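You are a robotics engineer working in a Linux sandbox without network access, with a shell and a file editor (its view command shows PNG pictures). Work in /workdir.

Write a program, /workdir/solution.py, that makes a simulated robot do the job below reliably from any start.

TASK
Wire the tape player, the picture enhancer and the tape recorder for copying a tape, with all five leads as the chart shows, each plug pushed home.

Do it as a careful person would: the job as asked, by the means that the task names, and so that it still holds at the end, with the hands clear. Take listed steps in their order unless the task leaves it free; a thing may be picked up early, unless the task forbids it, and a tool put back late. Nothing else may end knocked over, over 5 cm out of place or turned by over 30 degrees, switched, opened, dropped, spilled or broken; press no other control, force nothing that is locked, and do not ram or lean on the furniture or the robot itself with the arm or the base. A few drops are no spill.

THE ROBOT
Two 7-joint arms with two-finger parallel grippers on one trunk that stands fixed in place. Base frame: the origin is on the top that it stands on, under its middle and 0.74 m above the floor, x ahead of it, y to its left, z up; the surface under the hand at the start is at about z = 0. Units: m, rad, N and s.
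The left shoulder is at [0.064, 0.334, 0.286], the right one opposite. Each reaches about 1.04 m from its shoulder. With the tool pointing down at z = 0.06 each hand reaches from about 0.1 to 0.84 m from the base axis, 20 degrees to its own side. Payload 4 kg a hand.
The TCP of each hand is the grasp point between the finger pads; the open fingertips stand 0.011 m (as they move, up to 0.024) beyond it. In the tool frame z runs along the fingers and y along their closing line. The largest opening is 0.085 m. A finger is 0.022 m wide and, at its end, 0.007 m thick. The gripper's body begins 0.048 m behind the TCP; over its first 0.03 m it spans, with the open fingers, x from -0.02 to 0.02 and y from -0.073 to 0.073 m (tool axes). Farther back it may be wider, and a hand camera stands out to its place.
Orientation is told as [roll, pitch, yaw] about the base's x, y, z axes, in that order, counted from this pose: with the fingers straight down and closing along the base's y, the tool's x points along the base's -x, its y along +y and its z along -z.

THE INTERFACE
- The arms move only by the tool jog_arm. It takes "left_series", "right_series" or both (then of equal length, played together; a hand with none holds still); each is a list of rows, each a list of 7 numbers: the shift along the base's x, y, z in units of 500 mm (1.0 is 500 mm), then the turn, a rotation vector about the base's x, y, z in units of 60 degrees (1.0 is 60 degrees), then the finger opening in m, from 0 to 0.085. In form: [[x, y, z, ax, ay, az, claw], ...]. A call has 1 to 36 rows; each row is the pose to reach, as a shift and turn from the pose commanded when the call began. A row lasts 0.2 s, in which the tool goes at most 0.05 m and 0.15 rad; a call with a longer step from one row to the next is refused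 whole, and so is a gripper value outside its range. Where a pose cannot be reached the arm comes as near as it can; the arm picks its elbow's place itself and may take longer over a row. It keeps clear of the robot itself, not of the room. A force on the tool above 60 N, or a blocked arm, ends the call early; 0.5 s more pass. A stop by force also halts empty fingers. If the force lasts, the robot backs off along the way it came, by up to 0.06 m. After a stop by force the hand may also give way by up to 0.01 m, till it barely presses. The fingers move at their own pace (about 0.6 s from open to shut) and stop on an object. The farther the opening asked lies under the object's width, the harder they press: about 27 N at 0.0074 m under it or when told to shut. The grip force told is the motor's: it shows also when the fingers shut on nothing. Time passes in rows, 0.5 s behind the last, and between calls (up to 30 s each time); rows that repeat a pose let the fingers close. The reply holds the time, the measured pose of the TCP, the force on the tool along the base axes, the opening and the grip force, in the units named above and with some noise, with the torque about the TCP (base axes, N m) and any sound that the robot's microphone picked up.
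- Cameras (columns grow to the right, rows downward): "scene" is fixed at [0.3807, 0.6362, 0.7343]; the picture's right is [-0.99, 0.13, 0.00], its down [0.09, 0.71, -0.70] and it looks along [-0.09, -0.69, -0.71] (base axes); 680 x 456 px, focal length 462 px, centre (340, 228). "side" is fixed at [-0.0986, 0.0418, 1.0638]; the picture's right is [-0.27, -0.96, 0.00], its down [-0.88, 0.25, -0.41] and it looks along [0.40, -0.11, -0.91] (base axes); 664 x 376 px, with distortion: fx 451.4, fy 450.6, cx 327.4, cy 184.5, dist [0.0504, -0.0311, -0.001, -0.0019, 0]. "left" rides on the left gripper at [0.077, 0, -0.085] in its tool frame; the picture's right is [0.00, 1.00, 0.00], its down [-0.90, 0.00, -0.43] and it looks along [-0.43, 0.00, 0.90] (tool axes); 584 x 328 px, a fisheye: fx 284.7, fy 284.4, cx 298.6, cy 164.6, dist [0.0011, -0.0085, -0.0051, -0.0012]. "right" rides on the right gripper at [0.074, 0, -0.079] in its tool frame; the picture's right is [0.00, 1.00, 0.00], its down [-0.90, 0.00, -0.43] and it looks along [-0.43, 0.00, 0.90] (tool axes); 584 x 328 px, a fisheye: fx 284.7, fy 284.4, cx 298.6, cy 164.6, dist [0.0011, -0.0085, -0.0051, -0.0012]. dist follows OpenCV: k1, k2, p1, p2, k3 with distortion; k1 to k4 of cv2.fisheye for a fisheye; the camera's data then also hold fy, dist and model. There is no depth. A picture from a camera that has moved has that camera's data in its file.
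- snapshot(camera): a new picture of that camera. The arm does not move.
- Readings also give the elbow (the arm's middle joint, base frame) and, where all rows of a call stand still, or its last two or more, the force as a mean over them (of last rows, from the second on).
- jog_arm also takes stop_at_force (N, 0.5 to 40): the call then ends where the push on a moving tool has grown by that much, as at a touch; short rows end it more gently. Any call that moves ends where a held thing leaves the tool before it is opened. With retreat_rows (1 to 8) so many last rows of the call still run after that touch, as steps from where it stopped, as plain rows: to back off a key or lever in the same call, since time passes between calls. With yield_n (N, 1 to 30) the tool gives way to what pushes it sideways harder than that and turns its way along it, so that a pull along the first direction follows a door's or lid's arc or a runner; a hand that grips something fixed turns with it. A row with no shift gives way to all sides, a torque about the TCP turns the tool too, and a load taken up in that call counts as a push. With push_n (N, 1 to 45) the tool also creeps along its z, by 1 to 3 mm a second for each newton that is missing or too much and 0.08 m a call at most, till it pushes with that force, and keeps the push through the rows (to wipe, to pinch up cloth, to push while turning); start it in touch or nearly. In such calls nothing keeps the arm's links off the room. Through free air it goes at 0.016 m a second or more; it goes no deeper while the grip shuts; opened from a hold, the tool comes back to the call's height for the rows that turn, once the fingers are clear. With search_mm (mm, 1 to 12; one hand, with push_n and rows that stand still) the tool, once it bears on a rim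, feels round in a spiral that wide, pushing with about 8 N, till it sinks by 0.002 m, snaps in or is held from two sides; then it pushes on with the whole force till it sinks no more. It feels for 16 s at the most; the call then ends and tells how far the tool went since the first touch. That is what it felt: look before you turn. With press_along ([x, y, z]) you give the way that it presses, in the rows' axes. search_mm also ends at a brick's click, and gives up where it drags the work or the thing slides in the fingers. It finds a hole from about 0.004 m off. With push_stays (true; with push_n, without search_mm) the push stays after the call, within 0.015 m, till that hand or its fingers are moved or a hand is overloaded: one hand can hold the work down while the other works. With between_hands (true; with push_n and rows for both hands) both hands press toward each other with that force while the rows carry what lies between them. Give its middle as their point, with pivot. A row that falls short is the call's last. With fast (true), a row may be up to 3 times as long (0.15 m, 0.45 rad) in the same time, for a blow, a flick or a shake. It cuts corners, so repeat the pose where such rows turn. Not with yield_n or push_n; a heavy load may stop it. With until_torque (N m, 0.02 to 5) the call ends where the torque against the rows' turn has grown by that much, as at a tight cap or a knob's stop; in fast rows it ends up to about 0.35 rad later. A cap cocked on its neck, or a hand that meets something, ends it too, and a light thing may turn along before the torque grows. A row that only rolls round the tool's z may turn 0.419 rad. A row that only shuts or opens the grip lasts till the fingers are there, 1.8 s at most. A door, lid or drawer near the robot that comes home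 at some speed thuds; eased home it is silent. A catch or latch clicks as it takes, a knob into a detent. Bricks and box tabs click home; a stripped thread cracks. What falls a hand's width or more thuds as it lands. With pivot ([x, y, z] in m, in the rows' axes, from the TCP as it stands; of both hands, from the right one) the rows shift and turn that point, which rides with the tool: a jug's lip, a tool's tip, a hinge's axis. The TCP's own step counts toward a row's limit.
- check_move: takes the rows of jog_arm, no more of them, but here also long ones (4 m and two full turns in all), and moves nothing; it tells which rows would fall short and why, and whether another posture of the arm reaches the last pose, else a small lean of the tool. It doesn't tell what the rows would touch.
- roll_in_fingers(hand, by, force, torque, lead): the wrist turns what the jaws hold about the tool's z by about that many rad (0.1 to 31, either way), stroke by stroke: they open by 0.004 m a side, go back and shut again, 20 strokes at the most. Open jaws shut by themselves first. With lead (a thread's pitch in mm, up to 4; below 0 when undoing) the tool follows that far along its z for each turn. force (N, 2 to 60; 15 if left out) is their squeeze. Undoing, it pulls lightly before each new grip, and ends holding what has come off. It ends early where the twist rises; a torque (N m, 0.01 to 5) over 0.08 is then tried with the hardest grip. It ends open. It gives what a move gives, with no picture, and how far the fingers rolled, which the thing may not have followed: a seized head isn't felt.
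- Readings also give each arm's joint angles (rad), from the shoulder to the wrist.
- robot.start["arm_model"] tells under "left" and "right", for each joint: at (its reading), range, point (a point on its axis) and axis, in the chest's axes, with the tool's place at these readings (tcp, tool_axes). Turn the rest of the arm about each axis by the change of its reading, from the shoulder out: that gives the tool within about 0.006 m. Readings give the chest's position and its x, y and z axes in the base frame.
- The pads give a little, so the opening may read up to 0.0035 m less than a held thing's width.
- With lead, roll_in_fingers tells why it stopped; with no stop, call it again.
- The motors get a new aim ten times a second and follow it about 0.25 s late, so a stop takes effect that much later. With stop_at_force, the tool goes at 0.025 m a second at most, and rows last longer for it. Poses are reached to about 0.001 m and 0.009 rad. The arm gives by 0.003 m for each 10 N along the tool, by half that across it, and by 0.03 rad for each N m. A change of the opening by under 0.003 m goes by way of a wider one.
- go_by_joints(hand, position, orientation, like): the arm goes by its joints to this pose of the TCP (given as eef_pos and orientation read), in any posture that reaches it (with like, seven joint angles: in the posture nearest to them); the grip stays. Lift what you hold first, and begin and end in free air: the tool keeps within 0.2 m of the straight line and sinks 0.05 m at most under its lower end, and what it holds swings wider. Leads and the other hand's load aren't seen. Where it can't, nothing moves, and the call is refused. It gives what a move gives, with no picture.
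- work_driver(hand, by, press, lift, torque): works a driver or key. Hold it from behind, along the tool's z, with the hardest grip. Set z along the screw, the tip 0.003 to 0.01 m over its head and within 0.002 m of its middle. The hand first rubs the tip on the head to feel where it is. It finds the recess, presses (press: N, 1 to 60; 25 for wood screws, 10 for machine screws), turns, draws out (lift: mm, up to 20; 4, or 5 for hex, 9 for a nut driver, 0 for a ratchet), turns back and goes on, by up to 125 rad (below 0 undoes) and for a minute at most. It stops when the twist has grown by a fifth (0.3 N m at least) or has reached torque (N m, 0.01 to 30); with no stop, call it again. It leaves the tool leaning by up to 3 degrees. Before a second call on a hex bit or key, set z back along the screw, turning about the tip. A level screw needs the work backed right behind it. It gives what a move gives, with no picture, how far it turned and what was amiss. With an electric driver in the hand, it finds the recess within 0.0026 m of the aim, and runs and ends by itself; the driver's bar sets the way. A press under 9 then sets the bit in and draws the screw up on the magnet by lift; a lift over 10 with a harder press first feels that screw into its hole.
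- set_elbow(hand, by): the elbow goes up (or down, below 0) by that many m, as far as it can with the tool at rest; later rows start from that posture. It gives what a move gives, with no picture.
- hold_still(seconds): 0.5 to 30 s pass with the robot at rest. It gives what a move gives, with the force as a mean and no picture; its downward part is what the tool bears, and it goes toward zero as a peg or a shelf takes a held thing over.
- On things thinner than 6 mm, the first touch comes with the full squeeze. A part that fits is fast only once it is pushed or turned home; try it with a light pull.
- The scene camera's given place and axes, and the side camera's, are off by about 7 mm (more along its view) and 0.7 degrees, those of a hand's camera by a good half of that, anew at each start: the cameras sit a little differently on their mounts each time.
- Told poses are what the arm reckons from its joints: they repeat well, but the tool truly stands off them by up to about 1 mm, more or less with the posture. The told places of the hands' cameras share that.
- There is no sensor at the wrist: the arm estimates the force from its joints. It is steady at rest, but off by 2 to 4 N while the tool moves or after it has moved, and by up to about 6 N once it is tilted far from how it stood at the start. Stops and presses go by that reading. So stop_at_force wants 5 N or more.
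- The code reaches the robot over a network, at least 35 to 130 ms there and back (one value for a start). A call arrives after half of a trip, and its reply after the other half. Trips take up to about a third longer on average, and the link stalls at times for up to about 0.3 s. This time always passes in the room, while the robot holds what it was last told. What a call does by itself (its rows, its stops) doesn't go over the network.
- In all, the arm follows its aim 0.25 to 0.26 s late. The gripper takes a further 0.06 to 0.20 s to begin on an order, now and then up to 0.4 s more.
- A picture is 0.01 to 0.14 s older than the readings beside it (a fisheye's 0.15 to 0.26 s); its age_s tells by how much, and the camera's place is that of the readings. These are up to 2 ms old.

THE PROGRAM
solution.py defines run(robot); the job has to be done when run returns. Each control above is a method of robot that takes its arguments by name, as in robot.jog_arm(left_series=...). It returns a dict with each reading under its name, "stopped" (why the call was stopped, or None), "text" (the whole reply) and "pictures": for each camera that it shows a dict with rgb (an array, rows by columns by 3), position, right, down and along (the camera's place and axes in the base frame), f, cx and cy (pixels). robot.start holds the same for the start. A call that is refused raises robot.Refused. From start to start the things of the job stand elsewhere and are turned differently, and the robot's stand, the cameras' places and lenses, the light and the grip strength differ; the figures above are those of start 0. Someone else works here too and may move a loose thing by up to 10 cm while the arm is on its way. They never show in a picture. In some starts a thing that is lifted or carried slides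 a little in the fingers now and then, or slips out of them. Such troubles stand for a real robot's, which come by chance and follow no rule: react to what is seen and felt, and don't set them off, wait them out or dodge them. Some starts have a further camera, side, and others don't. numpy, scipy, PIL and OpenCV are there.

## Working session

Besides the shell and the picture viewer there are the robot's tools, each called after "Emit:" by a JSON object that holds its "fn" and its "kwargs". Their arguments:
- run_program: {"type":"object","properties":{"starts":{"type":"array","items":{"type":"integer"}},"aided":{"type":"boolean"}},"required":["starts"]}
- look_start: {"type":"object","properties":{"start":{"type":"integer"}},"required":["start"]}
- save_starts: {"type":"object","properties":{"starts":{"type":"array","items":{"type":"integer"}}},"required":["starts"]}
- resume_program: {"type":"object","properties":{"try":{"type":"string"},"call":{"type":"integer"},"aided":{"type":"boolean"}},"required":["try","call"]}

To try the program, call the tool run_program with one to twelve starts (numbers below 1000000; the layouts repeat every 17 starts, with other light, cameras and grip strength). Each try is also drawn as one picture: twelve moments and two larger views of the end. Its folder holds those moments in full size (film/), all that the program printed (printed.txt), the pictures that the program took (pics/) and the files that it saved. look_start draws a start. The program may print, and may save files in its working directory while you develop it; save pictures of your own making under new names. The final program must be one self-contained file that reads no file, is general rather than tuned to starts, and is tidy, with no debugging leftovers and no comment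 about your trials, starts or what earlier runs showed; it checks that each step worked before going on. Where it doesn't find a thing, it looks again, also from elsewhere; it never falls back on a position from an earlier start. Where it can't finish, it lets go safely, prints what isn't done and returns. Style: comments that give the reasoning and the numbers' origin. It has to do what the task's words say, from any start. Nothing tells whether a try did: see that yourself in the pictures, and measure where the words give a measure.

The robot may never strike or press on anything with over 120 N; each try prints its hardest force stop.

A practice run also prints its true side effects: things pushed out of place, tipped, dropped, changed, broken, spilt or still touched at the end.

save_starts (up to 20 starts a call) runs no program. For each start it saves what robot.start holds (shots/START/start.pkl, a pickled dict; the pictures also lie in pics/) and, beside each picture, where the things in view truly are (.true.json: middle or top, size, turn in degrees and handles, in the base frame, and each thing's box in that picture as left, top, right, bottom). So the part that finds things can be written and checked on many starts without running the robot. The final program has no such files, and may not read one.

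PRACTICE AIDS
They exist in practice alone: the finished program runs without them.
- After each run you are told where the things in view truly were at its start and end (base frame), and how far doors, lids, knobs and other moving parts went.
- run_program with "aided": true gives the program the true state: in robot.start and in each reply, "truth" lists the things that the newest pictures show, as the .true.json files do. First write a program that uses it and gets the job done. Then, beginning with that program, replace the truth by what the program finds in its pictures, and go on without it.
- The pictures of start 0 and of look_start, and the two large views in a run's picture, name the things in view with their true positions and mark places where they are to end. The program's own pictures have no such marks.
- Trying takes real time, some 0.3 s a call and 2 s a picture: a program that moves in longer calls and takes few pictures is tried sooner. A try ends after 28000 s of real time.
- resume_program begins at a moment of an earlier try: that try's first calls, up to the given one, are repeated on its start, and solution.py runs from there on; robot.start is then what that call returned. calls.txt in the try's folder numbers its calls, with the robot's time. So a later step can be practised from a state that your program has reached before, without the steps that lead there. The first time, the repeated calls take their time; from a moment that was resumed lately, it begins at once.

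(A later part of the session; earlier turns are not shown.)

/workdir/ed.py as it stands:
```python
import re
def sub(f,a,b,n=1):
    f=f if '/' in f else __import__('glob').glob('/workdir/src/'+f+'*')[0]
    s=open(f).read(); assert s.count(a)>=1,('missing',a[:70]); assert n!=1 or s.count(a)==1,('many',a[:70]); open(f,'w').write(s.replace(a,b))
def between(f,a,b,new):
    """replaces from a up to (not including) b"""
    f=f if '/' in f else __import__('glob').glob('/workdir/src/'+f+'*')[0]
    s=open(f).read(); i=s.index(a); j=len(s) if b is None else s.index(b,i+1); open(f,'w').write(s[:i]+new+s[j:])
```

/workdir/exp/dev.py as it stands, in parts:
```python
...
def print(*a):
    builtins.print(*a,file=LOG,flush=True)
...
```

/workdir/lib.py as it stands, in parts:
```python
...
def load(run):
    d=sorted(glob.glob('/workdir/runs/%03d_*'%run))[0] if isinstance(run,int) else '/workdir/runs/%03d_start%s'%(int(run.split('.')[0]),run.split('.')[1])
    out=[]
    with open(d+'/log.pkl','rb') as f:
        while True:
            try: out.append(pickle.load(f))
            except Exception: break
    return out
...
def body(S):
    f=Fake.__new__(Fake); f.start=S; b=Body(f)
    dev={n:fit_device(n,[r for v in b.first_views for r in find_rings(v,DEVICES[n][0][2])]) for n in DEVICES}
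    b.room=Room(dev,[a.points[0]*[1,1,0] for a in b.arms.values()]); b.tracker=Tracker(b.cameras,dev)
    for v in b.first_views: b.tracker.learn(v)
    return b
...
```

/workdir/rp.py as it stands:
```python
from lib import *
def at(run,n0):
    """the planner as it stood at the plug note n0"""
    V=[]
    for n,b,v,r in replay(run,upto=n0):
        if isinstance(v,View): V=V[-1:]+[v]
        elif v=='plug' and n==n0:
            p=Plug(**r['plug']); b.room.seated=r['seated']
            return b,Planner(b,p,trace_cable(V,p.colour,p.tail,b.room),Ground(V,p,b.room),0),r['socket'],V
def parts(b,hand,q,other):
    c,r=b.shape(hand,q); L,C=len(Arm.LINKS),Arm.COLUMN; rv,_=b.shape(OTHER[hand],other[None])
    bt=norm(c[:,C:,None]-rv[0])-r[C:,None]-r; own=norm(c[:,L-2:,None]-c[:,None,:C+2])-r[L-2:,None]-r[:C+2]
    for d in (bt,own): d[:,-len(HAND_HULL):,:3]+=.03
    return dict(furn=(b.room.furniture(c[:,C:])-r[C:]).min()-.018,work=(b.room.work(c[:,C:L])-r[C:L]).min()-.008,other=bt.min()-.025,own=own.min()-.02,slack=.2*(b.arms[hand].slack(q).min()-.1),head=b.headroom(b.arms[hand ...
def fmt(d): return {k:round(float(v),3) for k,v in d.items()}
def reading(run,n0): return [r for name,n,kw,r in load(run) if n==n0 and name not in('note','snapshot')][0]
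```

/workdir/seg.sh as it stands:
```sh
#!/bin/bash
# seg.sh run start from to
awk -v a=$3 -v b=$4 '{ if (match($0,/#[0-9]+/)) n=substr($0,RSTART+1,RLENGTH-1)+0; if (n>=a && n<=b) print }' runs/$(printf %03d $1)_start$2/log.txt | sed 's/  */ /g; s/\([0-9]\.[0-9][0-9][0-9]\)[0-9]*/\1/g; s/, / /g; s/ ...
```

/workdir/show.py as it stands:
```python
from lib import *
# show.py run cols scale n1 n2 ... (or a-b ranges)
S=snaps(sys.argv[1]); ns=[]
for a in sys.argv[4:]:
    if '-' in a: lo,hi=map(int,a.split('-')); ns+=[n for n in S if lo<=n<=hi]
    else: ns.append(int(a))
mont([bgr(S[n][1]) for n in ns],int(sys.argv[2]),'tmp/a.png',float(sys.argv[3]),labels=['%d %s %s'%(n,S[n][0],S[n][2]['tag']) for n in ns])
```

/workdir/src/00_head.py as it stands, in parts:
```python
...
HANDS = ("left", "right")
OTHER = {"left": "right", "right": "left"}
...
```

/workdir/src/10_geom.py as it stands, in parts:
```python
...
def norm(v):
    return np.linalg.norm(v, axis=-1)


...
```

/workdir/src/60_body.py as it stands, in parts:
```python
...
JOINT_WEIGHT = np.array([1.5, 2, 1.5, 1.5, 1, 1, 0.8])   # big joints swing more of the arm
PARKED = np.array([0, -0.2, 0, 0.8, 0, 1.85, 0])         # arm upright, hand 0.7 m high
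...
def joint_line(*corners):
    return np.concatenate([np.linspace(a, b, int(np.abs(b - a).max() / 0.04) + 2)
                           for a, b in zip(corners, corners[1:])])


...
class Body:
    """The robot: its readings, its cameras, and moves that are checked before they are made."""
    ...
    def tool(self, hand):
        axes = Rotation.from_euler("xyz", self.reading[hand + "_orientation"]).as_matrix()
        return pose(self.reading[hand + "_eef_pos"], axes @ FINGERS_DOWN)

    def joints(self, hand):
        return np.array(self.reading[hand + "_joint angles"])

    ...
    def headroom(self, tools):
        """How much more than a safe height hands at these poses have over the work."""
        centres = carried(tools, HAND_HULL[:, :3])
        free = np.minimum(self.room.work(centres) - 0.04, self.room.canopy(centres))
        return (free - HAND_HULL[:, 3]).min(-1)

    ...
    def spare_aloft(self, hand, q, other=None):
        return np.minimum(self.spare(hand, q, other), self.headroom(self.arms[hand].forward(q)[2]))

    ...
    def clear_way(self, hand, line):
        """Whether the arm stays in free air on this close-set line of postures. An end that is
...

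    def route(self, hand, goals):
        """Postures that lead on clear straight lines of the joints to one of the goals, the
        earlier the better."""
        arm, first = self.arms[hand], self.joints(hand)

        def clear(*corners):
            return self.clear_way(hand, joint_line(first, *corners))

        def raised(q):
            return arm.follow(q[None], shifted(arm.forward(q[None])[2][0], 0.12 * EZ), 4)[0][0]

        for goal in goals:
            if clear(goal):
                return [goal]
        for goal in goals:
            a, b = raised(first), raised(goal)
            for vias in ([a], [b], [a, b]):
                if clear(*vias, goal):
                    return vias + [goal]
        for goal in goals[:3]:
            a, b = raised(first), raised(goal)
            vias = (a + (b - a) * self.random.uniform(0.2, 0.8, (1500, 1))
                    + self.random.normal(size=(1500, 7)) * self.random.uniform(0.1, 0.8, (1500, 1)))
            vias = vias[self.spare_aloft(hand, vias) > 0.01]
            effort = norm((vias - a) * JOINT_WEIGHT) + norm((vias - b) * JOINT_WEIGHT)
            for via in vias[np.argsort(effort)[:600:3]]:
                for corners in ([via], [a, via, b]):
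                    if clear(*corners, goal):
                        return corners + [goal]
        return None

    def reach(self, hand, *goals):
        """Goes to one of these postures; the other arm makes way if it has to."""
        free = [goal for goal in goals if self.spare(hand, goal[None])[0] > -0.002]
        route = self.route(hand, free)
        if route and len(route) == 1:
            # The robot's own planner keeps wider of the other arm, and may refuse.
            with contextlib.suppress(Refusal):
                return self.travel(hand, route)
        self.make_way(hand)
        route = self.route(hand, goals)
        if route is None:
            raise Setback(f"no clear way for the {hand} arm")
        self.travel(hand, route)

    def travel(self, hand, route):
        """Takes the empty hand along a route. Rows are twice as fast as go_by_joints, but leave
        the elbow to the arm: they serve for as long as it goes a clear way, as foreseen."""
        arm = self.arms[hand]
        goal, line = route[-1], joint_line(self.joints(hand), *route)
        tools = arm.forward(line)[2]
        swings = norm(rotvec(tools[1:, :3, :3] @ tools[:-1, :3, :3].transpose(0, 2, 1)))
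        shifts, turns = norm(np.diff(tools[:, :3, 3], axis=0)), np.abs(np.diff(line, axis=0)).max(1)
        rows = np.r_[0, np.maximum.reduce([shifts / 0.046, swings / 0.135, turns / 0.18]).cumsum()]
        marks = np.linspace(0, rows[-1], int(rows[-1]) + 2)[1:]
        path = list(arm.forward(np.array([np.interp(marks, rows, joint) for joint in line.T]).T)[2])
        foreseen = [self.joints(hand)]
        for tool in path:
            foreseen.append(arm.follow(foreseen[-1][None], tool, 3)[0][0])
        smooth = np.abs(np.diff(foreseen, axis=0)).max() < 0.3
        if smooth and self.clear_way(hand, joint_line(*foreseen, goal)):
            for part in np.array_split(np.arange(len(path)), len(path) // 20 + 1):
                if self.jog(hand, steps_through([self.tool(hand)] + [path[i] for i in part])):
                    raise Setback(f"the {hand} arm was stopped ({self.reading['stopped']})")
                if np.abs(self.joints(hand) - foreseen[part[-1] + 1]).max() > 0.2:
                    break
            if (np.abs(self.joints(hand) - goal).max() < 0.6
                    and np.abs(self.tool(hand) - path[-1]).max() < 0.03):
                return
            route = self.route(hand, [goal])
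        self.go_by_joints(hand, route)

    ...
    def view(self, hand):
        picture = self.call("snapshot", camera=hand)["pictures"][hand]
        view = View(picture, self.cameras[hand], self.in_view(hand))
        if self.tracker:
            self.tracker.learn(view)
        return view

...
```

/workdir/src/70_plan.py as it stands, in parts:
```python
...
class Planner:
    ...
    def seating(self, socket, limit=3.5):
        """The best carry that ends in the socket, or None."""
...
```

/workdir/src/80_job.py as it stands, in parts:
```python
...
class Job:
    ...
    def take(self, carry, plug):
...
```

```bash
cd /workdir && export OMP_NUM_THREADS=1 OPENBLAS_NUM_THREADS=1; python3 show.py 48.354 2 1.2 169-178; grep -c "take.*TOUCH" runs/048*/log.txt; grep -h -B1 "take.*TOUCH" runs/048*/log.txt runs/039*/log.txt | cut -c1-130 | head -60
```

```text
runs/048_start204/log.txt:0
runs/048_start206/log.txt:0
runs/048_start207/log.txt:0
runs/048_start208/log.txt:0
runs/048_start210/log.txt:0
runs/048_start211/log.txt:0
runs/048_start217/log.txt:1
runs/048_start354/log.txt:3
runs/048_start367/log.txt:0
runs/048_start372/log.txt:0
runs/048_start375/log.txt:0
runs/048_start402/log.txt:0
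       #118 229.5 take jog left [0.3023, -0.0517, 0.0515] F [1.6, -1.1, 1.2] gap 0.0237
    #120 231.8 take jog left [0.3032, -0.0513, 0.0323] F [0.6, -0.1, 4.6] gap 0.0237 TOUCH r8
--
       #177 416.4 take jog left [0.2642, 0.4186, 0.0468] F [-1.7, 0.8, 3.0] gap 0.023
    #179 418.7 take jog left [0.2638, 0.4198, 0.0271] F [-1.2, -2.5, 4.7] gap 0.023 TOUCH r8
--
       #191 445.1 take jog left [0.2636, 0.418, 0.0466] F [0.3, -1.2, 3.0] gap 0.023
    #193 447.4 take jog left [0.2653, 0.4181, 0.0262] F [-1.2, -0.5, 3.0] gap 0.023 TOUCH r8
--
       #206 474.0 take jog left [0.2667, 0.4186, 0.0473] F [-1.3, 1.0, 2.7] gap 0.0284
    #208 476.4 take jog left [0.2669, 0.4181, 0.0265] F [-0.6, -2.5, 3.0] gap 0.0284 TOUCH r8
--
       #218 473.8 take jog left [0.286, 0.1736, 0.0508] F [-1.0, 1.9, 2.1] gap 0.0283
    #220 476.6 take jog left [0.287, 0.1729, 0.0283] F [-2.5, 0.9, 4.7] gap 0.0283 TOUCH r8
--
       #144 277.3 take jog right [0.3618, -0.3038, 0.0494] F [1.2, -0.7, 1.8] gap 0.0281
    #146 279.4 take jog right [0.3629, -0.3027, 0.034] F [0.9, 0.7, 2.0] gap 0.0281 TOUCH r7
```

View /workdir/tmp/a.png

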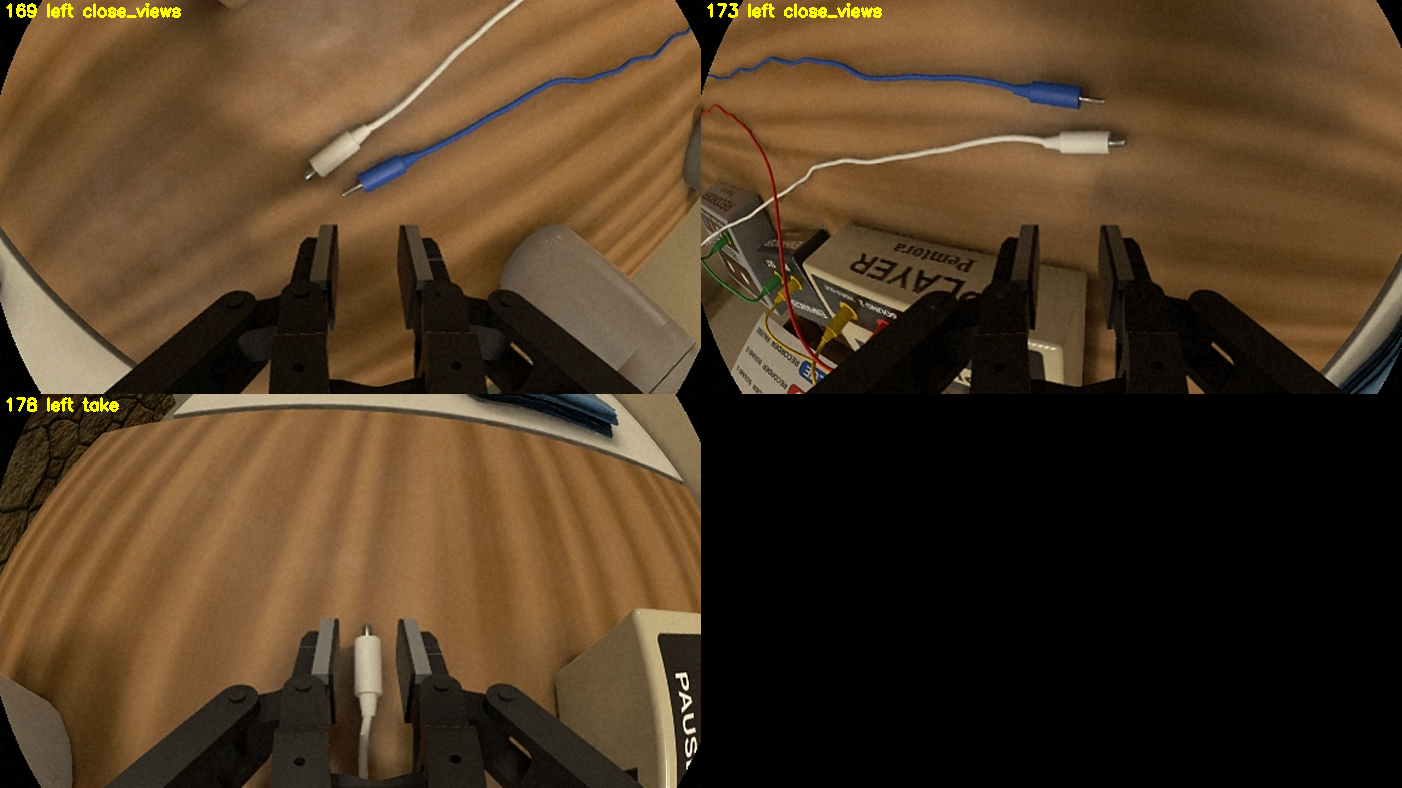

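```bash
cd /workdir && export OMP_NUM_THREADS=1 OPENBLAS_NUM_THREADS=1; ./seg.sh 48 206 396 425 | cut -c1-150; cat > t17.py <<'E'
from rp import *
run=sys.argv[1]
b,P,s,V=at(run,int(sys.argv[2]))
c=P.seating(s); print(c.hand,c.posture,c.cost); h=c.hand
b.reading=reading(run,int(sys.argv[3])); o=b.joints(OTHER[h]); print(b.joints(h),o, b.headroom(b.tool(h)))
line=joint_line(b.joints(h),c.posture)
for q in line[np.linspace(0,len(line)-1,12).astype(int)]: print(q.round(2),fmt(parts(b,h,q[None],o)))
t=time.time(); print(b.route(h,[c.posture]),time.time()-t)
t=time.time(); print('park',b.route(h,[PARKED]),time.time()-t)
E
grep -n "PLUG #40" runs/048_start206/log.txt
```

```text
 #396 carry_out right [0.223 -0.049 0.029] F [0.0 -0.33 -0.96] gap 0.023
 #397 carry_out right [0.223 0.012 0.170] F [0.7 -0.2 -1.3] gap 0.023
== #397 t999 blue ('recorder' 'PAUSE') 3
 guess #397 blue [ 0.223 -0.145 0.007] head -90 match 1.00
 #398 close_views go_ right [0.184 -0.080 0.116] F [-0.2 0.2 0.5] gap 0.023
 #399 close_views right [0.184 -0.080 0.116] F [-0.33 0.28 0.36] gap 0.023
 #401 close_views right [0.174 -0.167 0.236] F [-0.9 0.3 -1.4] gap 0.023
 #402 close_views right [0.180 -0.105 0.309] F [-0.6 -1.0 -0.1] gap 0.023
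 #403 close_views right [0.084 -0.133 0.109] F [-1.8 0.3 0.6] gap 0.023
 #404 close_views right [0.084 -0.132 0.109] F [-1.58 0.38 0.26] gap 0.023
 PLUG #405 [ 0.225 -0.119 0.007] head -91 tilt 3 match 0.78 err [0.4 2.2 0.3] yaw 0.0 tilt 90
 SEAT right roll 0 lean 58 skew 12 rev 0 st 0.019 side -75 to [ 0.373 -0.27 0.094] cost 1.56
Setback: no clear way for the right arm.
== #405 t1019 blue ('recorder' 'PAUSE') 4
 guess #405 blue [ 0.225 -0.119 0.008] head -91 match 0.80
 #406 close_views right [0.187 -0.053 0.115] F [-0.3 0.2 0.6] gap 0.023
 #407 close_views right [0.187 -0.053 0.115] F [-0.28 -0.15 0.2] gap 0.023
Setback: no clear way for the right arm.
== #408 t1027 blue ('recorder' 'PAUSE') 5
 FOLLOW #408 ('recorder' 'PAUSE')
 #409 follow_cable left [0.248 0.285 0.372] F [-1.0 -0.8 -0.5] gap 0.023
 #410 follow_cable left [0.248 0.285 0.373] F [-1.19 -0.4 -0.37] gap 0.023
 #412 follow_cable left [0.354 0.333 0.294] F [-0.4 0.4 -0.6] gap 0.023
 #413 follow_cable left [0.354 0.333 0.294] F [-0.59 0.88 0.1] gap 0.023
 #415 follow_cable left [0.337 0.277 0.280] F [-0.3 0.8 0.1] gap 0.023
 #416 follow_cable left [0.337 0.277 0.280] F [0.06 0.02 1.18] gap 0.023
 #418 follow_cable left [0.303 0.216 0.242] F [0.6 -0.6 0.4] gap 0.023
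 #419 follow_cable left [0.269 0.163 0.217] F [-1.3 -0.2 0.8] gap 0.023
 #420 follow_cable left [0.269 0.163 0.217] F [-1.51 -0.66 1.28] gap 0.023
 #422 follow_cable left [0.290 0.3 0.243] F [-1.2 -0.9 -1.4] gap 0.023
 #423 follow_cable left [0.29 0.299 0.243] F [-0.65 -1.2 -0.83] gap 0.023
 #425 follow_cable left [0.341 0.105 0.273] F [-0.7 0.8 -1.0] gap 0.023
411: PLUG #405 [ 0.2254 -0.1198  0.0073] head -91 tilt 3 match 0.78 err [0.4 2.2 0.3] yaw 0.0 tilt 90
```

```bash
cd /workdir && export OMP_NUM_THREADS=1 OPENBLAS_NUM_THREADS=1; python3 t17.py 48.206 405 404; python3 t17.py 48.206 405 407; python3 t17.py 39.119 182 184; ./seg.sh 48 206 425 478 | cut -c1-150 | grep -v "close_views\|follow_cable"
```

```text
right [ 1.4364  0.7998  0.1609  1.6152  0.3086  1.7238 -2.7638] 1.0815322145491506
[2.452 0.716 0.007 2.368 0.705 0.99  1.271] [ 0.574 -0.22   0.234  0.808  0.262  1.869 -0.431] 0.013390826568678297
[2.45 0.72 0.01 2.37 0.7  0.99 1.27] {'furn': 0.024, 'work': 0.075, 'other': 0.334, 'own': 0.054, 'slack': 0.013, 'head': 0.013}
[2.36 0.72 0.02 2.3  0.67 1.06 0.91] {'furn': -0.005, 'work': 0.075, 'other': 0.315, 'own': 0.077, 'slack': 0.026, 'head': 0.048}
[2.27 0.73 0.03 2.23 0.63 1.12 0.55] {'furn': -0.018, 'work': 0.075, 'other': 0.297, 'own': 0.083, 'slack': 0.039, 'head': 0.045}
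[2.18 0.74 0.05 2.17 0.6  1.19 0.19] {'furn': -0.031, 'work': 0.074, 'other': 0.261, 'own': 0.096, 'slack': 0.053, 'head': 0.044}
[ 2.09  0.75  0.06  2.1   0.56  1.25 -0.17] {'furn': -0.066, 'work': 0.074, 'other': 0.219, 'own': 0.116, 'slack': 0.066, 'head': 0.054}
[ 2.    0.75  0.08  2.03  0.53  1.32 -0.53] {'furn': -0.085, 'work': 0.074, 'other': 0.176, 'own': 0.133, 'slack': 0.08, 'head': 0.073}
[ 1.9   0.76  0.09  1.96  0.49  1.39 -0.93] {'furn': -0.044, 'work': 0.073, 'other': 0.129, 'own': 0.139, 'slack': 0.095, 'head': 0.064}
[ 1.81  0.77  0.1   1.89  0.45  1.45 -1.29] {'furn': -0.005, 'work': 0.073, 'other': 0.09, 'own': 0.137, 'slack': 0.097, 'head': 0.053}
[ 1.72  0.78  0.12  1.82  0.42  1.52 -1.65] {'furn': 0.032, 'work': 0.073, 'other': 0.058, 'own': 0.127, 'slack': 0.084, 'head': 0.043}
[ 1.63  0.78  0.13  1.76  0.38  1.59 -2.  ] {'furn': 0.062, 'work': 0.073, 'other': 0.038, 'own': 0.124, 'slack': 0.071, 'head': 0.032}
[ 1.54  0.79  0.15  1.69  0.35  1.65 -2.36] {'furn': 0.085, 'work': 0.072, 'other': 0.036, 'own': 0.129, 'slack': 0.058, 'head': 0.019}
[ 1.44  0.8   0.16  1.62  0.31  1.72 -2.76] {'furn': 0.097, 'work': 0.072, 'other': 0.055, 'own': 0.128, 'slack': 0.038, 'head': 0.008}
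None 1.1120953559875488
park None 1.021894931793213
right [ 1.4364  0.7998  0.1609  1.6152  0.3086  1.7238 -2.7638] 1.0815322145491506
[1.663 0.478 0.209 2.103 0.372 0.857 2.916] [ 0.574 -0.22   0.234  0.808  0.262  1.869 -0.431] 0.02653381175716843
[1.66 0.48 0.21 2.1  0.37 0.86 2.92] {'furn': 0.015, 'work': 0.082, 'other': 0.168, 'own': 0.129, 'slack': 0.008, 'head': 0.027}
[1.64 0.51 0.2  2.06 0.37 0.93 2.44] {'furn': 0.025, 'work': 0.081, 'other': 0.155, 'own': 0.134, 'slack': 0.074, 'head': 0.025}
[1.62 0.53 0.2  2.02 0.36 1.01 1.92] {'furn': 0.042, 'work': 0.081, 'other': 0.141, 'own': 0.153, 'slack': 0.083, 'head': 0.018}
[1.6  0.56 0.2  1.97 0.36 1.09 1.4 ] {'furn': 0.024, 'work': 0.08, 'other': 0.128, 'own': 0.164, 'slack': 0.092, 'head': 0.012}
[1.58 0.59 0.19 1.93 0.35 1.17 0.88] {'furn': 0.027, 'work': 0.079, 'other': 0.115, 'own': 0.164, 'slack': 0.101, 'head': 0.007}
[1.56 0.62 0.19 1.88 0.34 1.25 0.36] {'furn': 0.058, 'work': 0.078, 'other': 0.103, 'own': 0.175, 'slack': 0.11, 'head': 0.004}
[ 1.54  0.65  0.18  1.84  0.34  1.33 -0.16] {'furn': 0.057, 'work': 0.077, 'other': 0.092, 'own': 0.171, 'slack': 0.118, 'head': 0.002}
[ 1.52  0.68  0.18  1.79  0.33  1.41 -0.68] {'furn': 0.067, 'work': 0.076, 'other': 0.082, 'own': 0.168, 'slack': 0.107, 'head': 0.002}
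[ 1.5   0.71  0.17  1.75  0.33  1.49 -1.2 ] {'furn': 0.087, 'work': 0.075, 'other': 0.074, 'own': 0.155, 'slack': 0.091, 'head': 0.003}
[ 1.48  0.74  0.17  1.7   0.32  1.57 -1.72] {'furn': 0.102, 'work': 0.074, 'other': 0.066, 'own': 0.138, 'slack': 0.075, 'head': 0.005}
[ 1.46  0.77  0.17  1.66  0.31  1.64 -2.24] {'furn': 0.108, 'work': 0.073, 'other': 0.06, 'own': 0.134, 'slack': 0.06, 'head': 0.002}
[ 1.44  0.8   0.16  1.62  0.31  1.72 -2.76] {'furn': 0.097, 'work': 0.072, 'other': 0.055, 'own': 0.128, 'slack': 0.038, 'head': 0.008}
[array([ 1.4364,  0.7998,  0.1609,  1.6152,  0.3086,  1.7238, -2.7638])] 0.005324602127075195
park [array([0.9537, 0.1949, 0.1446, 1.0437, 0.1746, 1.7976, 1.754 ]), array([ 0.  , -0.2 ,  0.  ,  0.8 ,  0.  ,  1.85,  0.  ])] 0.07119035720825195
left [ 1.0869  1.0309 -0.3187  0.7073 -0.0004  1.0923  1.8061] 1.6279902657984753
[ 0.037 -0.201  0.019  0.801  0.014  1.85   0.555] [-0.021 -0.195 -0.003  0.794 -0.016  1.855  2.009] 0.5064500616321006
[ 0.04 -0.2   0.02  0.8   0.01  1.85  0.56] {'furn': 0.064, 'work': 0.087, 'other': 0.462, 'own': 0.306, 'slack': 0.018, 'head': 0.506}
[ 0.1  -0.12 -0.    0.8   0.01  1.8   0.63] {'furn': 0.019, 'work': 0.088, 'other': 0.434, 'own': 0.316, 'slack': 0.028, 'head': 0.494}
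[ 0.2  -0.01 -0.03  0.79  0.01  1.73  0.75] {'furn': -0.042, 'work': 0.088, 'other': 0.388, 'own': 0.331, 'slack': 0.042, 'head': 0.454}
[ 0.3   0.11 -0.07  0.78  0.01  1.66  0.87] {'furn': -0.069, 'work': 0.088, 'other': 0.338, 'own': 0.347, 'slack': 0.056, 'head': 0.411}
[ 0.4   0.22 -0.1   0.77  0.01  1.59  0.99] {'furn': -0.075, 'work': 0.087, 'other': 0.288, 'own': 0.364, 'slack': 0.07, 'head': 0.366}
[ 0.5   0.34 -0.13  0.76  0.01  1.52  1.1 ] {'furn': -0.058, 'work': 0.085, 'other': 0.242, 'own': 0.381, 'slack': 0.085, 'head': 0.323}
[ 0.59  0.45 -0.16  0.75  0.01  1.45  1.22] {'furn': -0.058, 'work': 0.083, 'other': 0.189, 'own': 0.399, 'slack': 0.099, 'head': 0.282}
[ 0.69  0.57 -0.19  0.74  0.    1.38  1.34] {'furn': -0.044, 'work': 0.08, 'other': 0.15, 'own': 0.412, 'slack': 0.113, 'head': 0.232}
[ 0.79  0.68 -0.22  0.73  0.    1.31  1.45] {'furn': 0.011, 'work': 0.076, 'other': 0.127, 'own': 0.413, 'slack': 0.12, 'head': 0.176}
[ 0.89  0.8  -0.26  0.72  0.    1.23  1.57] {'furn': 0.046, 'work': 0.072, 'other': 0.089, 'own': 0.413, 'slack': 0.118, 'head': 0.098}
[ 0.99  0.92 -0.29  0.72  0.    1.16  1.69] {'furn': 0.102, 'work': 0.068, 'other': 0.099, 'own': 0.414, 'slack': 0.116, 'head': 0.038}
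[ 1.09  1.03 -0.32  0.71 -0.    1.09  1.81] {'furn': 0.158, 'work': 0.062, 'other': 0.026, 'own': 0.415, 'slack': 0.114, 'head': 0.013}
[array([ 0.4656,  0.2739, -0.9117,  0.4201,  0.256 ,  1.8804,  1.0783]), array([ 1.0869,  1.0309, -0.3187,  0.7073, -0.0004,  1.0923,  1.8061])] 0.0714409351348877
park [array([ 0.  , -0.2 ,  0.  ,  0.8 ,  0.  ,  1.85,  0.  ])] 0.0014116764068603516
 cable 2 53 [0.304 0.109 0.002 ]
 SHIFT right roll 30 lean 0 skew 0 rev 0 st 0.110 side -151 to [0.254 0.196 0.1 ] cost 2.74
 #428 get_ready left [0.351 0.328 0.718] F [0.3 -0.5 -1.0] gap 0.023
 #429 get_ready go_ left [0.350 0.328 0.718] F [0.2 -0.5 -0.5] gap 0.023
 #430 get_ready go_ right [0.294 0.151 0.350] F [-1.5 0.4 -0.2] gap 0.023
 #431 get_ready go_ right [0.294 0.151 0.230] F [-1.5 -1.0 0.9] gap 0.023
 #432 take right [0.293 0.151 0.059] F [-1.4 0.7 1.0] gap 0.013
 #433 take right [0.309 0.162 0.041] F [-2.3 -1.3 1.0] gap 0.013
 #434 take right [0.309 0.162 0.041] F [-2.11 -1.3 0.94] gap 0.002
 #435 carry_out right [0.307 0.162 0.150] F [-1.3 0.7 -0.9] gap 0.002
 #436 carry_out right [0.244 0.194 0.131] F [-1.6 0.4 0.6] gap 0.002
 #437 carry_out right [0.245 0.194 0.110] F [-1.4 -0.1 0.5] gap 0.002
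 #438 carry_out right [0.245 0.194 0.110] F [-1.44 0.0 0.47] gap 0.024
 #439 carry_out right [0.180 0.183 0.216] F [-1.4 -0.7 -0.7] gap 0.024
== #439 t1094 blue ('recorder' 'PAUSE') 6
 #440 survey right [0.270 -0.137 0.297] F [0.6 0.1 0.7] gap 0.024
 #441 survey right [0.271 -0.137 0.297] F [0.46 0.03 0.42] gap 0.024
 guess #442 blue [ 0.220 -0.137 0.006] head -12 match 0.77
 PLUG #449 [ 0.220 -0.136 0.006] head -12 tilt 0 match 0.79 err [-0.2 1.3 -0.5] yaw -103.0 tilt 90
 SEAT left roll 0 lean 12 skew 0 rev 0 st 0.019 side 165 to [ 0.373 -0.27 0.094] cost 4.03
 #450 get_ready right [0.217 0.111 0.557] F [-0.1 0.3 1.7] gap 0.024
 #451 get_ready right [0.351 -0.328 0.719] F [-1.6 -0.9 -0.7] gap 0.024
 #452 get_ready left [0.342 -0.113 0.507] F [-1.0 -1.3 -1.3] gap 0.023
 #453 get_ready left [0.208 -0.135 0.121] F [-0.7 0.1 0.0] gap 0.023
 #454 take left [0.210 -0.134 0.051] F [-0.7 -1.0 -0.2] gap 0.023
 #456 take left [0.210 -0.134 0.026] F [-1.1 0.0 2.0] gap 0.023
 #457 take left [0.210 -0.134 0.027] F [0.14 -0.17 2.1] gap 0.012
 #458 carry_out left [0.209 -0.134 0.118] F [-0.2 -0.4 -0.4] gap 0.012
 #459 carry_out left [0.355 -0.264 0.125] F [-0.4 -0.5 -0.7] gap 0.012
 #461 push_home left [0.354 -0.265 0.124] F [-0.2 -1.1 -0.4] gap 0.012
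 #462 push_home left [0.353 -0.266 0.099] F [-3.7 2.0 12.0] gap 0.012 heard: snap
 #463 push_home left [0.353 -0.266 0.099] F [-4.76 3.29 16.72] gap 0.012
 #464 carry_out left [0.353 -0.266 0.099] F [-0.74 -0.78 0.08] gap 0.023
 #465 carry_out left [0.260 -0.239 0.233] F [0.3 0.0 -1.0] gap 0.023
 REVIEW #465 enhancer
 #466 review go_ left [0.299 -0.254 0.562] F [-0.6 -0.7 -1.7] gap 0.023
 #467 review go_ left [0.271 0.033 0.273] F [-1.0 -0.3 -0.3] gap 0.023
 #468 review left [0.271 0.033 0.273] F [-0.76 -0.23 -0.29] gap 0.023
 seated 10 snaps 10 pops 0
 REVIEW #469 player
 #470 review go_ left [0.379 0.25 0.276] F [-0.6 -1.4 -0.6] gap 0.023
 #471 review left [0.379 0.25 0.276] F [-0.59 -1.34 -0.74] gap 0.023
 seated 10 snaps 10 pops 0
 REVIEW #472 recorder
 #473 review right [0.252 -0.193 0.306] F [-0.4 -0.1 0.1] gap 0.024
 #474 review right [0.251 -0.195 0.306] F [-0.49 -0.18 0.46] gap 0.024
 seated 10 snaps 10 pops 0
 #476 right [0.351 -0.328 0.718] F [-1.0 0.6 -1.6] gap 0.024
 #477 left [0.350 0.329 0.719] F [-0.2 0.8 -1.2] gap 0.023
 #478 go_ left [0.351 0.328 0.719] F [0.4 -0.8 -0.8] gap 0.023
All ten plugs are home.
```

```bash
cd /workdir && export OMP_NUM_THREADS=1 OPENBLAS_NUM_THREADS=1; python3 - <<'E'
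from ed import *
between('60','''        for goal in goals[:3]:
            a, b = raised(first), raised(goal)
''','''    def reach(''','''        detours = (self.detour(hand, goal, raised(first), raised(goal)) for goal in goals[:3])
        return next(filter(None, detours), None)

    def detour(self, hand, goal, a, b):
        """A route through random postures about the line from a to b, or None. From each end
        grows a tree of clear lines, through the nearest postures first, until the two meet."""
        vias = (a + (b - a) * self.random.random((1500, 1))
                + self.random.normal(size=(1500, 7)) * self.random.uniform(0.1, 0.8, (1500, 1)))
        vias = vias[self.spare_aloft(hand, vias) > 0.01]
        effort = norm((vias - a) * JOINT_WEIGHT) + norm((vias - b) * JOINT_WEIGHT)
        trees = [[self.joints(hand)]], [[goal]]   # as their branches, each from the root on

        def joins(tree, via):
            for branch in sorted(tree, key=lambda way: 0.5 * len(way) + norm(way[-1] - via))[:4]:
                if self.clear_way(hand, joint_line(*branch, via)):
                    tree.append(branch + [via])
                    return True
            return False

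        for via in (a, b, *vias[np.argsort(effort)[::3]]):
            if all([joins(tree, via) for tree in trees]):
                return trees[0][-1][1:-1] + trees[1][-1][::-1]
        return None

''')
sub('60','''        vias = vias[self.spare_aloft(hand, vias) > 0.01]
        effort = norm((vias - a) * JOINT_WEIGHT) + norm((vias - b) * JOINT_WEIGHT)
''','''        effort = norm((vias - a) * JOINT_WEIGHT) + norm((vias - b) * JOINT_WEIGHT)
        vias = np.r_[[a, b], vias[np.argsort(effort)]]
''')
sub('60','''        for via in (a, b, *vias[np.argsort(effort)[::3]]):''','''        for via in vias[self.spare_aloft(hand, vias) > 0.01]:''')
sub('60','''joint_line(*branch, via)''','''joint_line(branch[-1], via)''')
E
cat > t23.py <<'E'
from rp import *
import textwrap,inspect
src=open('old/src_048/60_body.py').read(); i=src.index('    def route('); j=src.index('    def reach(')
exec(textwrap.dedent(src[i:j]).replace('def route','def old_route'))
rng=np.random.default_rng(int(sys.argv[1])); R=[]
for run in sys.argv[2:]:
    L=load(run); b=body(L[0][3]) if run!='48.207' else None
    S=[(r['seated']) for name,n,kw,r in L if name=='snapshot']
    Q={h:[np.array(r[h+'_joint angles']) for name,n,kw,r in L if name in('jog_arm','go_by_joints') and (kw.get('hand')==h or h+'_series' in kw)] for h in HANDS}
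    for k in range(40):
        h=HANDS[k%2]; b.room.seated=S[rng.integers(len(S))]
        b.reading=dict(b.reading); b.reading[OTHER[h]+'_joint angles']=PARKED
        q=np.array(Q[h]); q=q[b.spare_aloft(h,q)>-0.003]
        a,g=q[rng.choice(len(q),2,replace=False)]; b.reading[h+'_joint angles']=a
        row_=[]
        for f in (old_route,Body.route):
            t=time.time(); r=f(b,h,[g]); t=time.time()-t
            if r and f is Body.route: assert b.clear_way(h,joint_line(a,*r))
            row_+=[len(r) if r else 0,t,norm(np.diff([a]+r,axis=0)*JOINT_WEIGHT).sum() if r else 0]
        R.append(row_)
R=np.array(R); print('n',len(R),'fail old',(R[:,0]==0).sum(),'new',(R[:,3]==0).sum(),'time',R[:,1].sum(),R[:,4].sum(),'max',R[:,4].max())
ok=(R[:,0]>1)&(R[:,3]>1); print('detours',ok.sum(),'corners',R[ok][:,[0,3]].mean(0),'effort',R[ok][:,[2,5]].mean(0)); print(R[(R[:,0]==0)|(R[:,3]==0)])
E
python3 t23.py 0 48.204 48.206 48.354 48.372 & python3 t23.py 1 48.211 48.217 39.119 48.208; wait
```

```text
n 160 fail old 1 new 0 time 3.206085205078125 3.237962484359741 max 0.39682841300964355
detours 63 corners [2.4921 2.5714] effort [4.3076 4.2389]
[[0.     0.4533 0.     4.     0.1842 4.9881]]
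n 160 fail old 2 new 0 time 7.0189208984375 7.736865758895874 max 1.617499589920044
detours 72 corners [2.3056 2.7361] effort [4.5411 4.5952]
[[0.     0.9106 0.     5.     1.293  6.0434]
 [0.     0.4766 0.     4.     0.3581 6.8324]]
```

```bash
cd /workdir && export OMP_NUM_THREADS=1 OPENBLAS_NUM_THREADS=1; python3 - <<'E'
from ed import *
sub('60','''        vias = (a + (b - a) * self.random.random((1500, 1))
                + self.random.normal(size=(1500, 7)) * self.random.uniform(0.1, 0.8, (1500, 1)))
''','''        vias = (a + (b - a) * self.random.random((800, 1))
                + self.random.normal(size=(800, 7)) * self.random.uniform(0.1, 0.8, (800, 1)))
''')
E
python3 t17.py 48.206 405 404 | tail -2; python3 t23.py 2 48.204 48.206 48.354 48.372 48.375 & python3 t23.py 1 48.211 48.217 39.119 48.208 39.121; wait
```

```text
[array([ 2.5009,  0.1106, -0.0915,  2.3588,  0.8102,  1.3257,  1.0664]), array([ 1.8387, -0.0164,  0.0299,  2.2387,  0.4457,  1.2845,  0.1079]), array([ 1.7124,  0.414 ,  0.0007,  1.9414,  0.5328,  1.6677, -0.6077]), array([ 1.7723,  0.4505,  0.1856,  1.8318,  0.5094,  1.8253, -1.4027]), array([ 1.4364,  0.7998,  0.1609,  1.6152,  0.3086,  1.7238, -2.7638])] 0.962120532989502
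park [array([ 2.2108,  0.2526, -0.2231,  2.1177,  0.4984,  1.5709,  1.3306]), array([ 2.1557,  0.0223, -0.389 ,  2.1262,  0.5665,  1.6304,  1.6681]), array([ 1.8259, -0.069 ,  0.1034,  1.8501,  0.5381,  1.584 ,  0.9778]), array([ 1.4723,  0.2205, -0.0767,  1.2335,  0.4163,  1.8133,  0.776 ]), array([ 0.  , -0.2 ,  0.  ,  0.8 ,  0.  ,  1.85,  0.  ])] 0.7795407772064209
n 200 fail old 1 new 0 time 4.420344114303589 3.4308626651763916 max 0.45170164108276367
detours 73 corners [2.4521 2.5479] effort [4.2858 4.2273]
[[0.     0.5076 0.     3.     0.0999 4.7008]]
n 200 fail old 0 new 0 time 5.505018472671509 5.120443820953369 max 0.8887903690338135
detours 87 corners [2.2989 2.5287] effort [4.2029 4.1943]
[]
```

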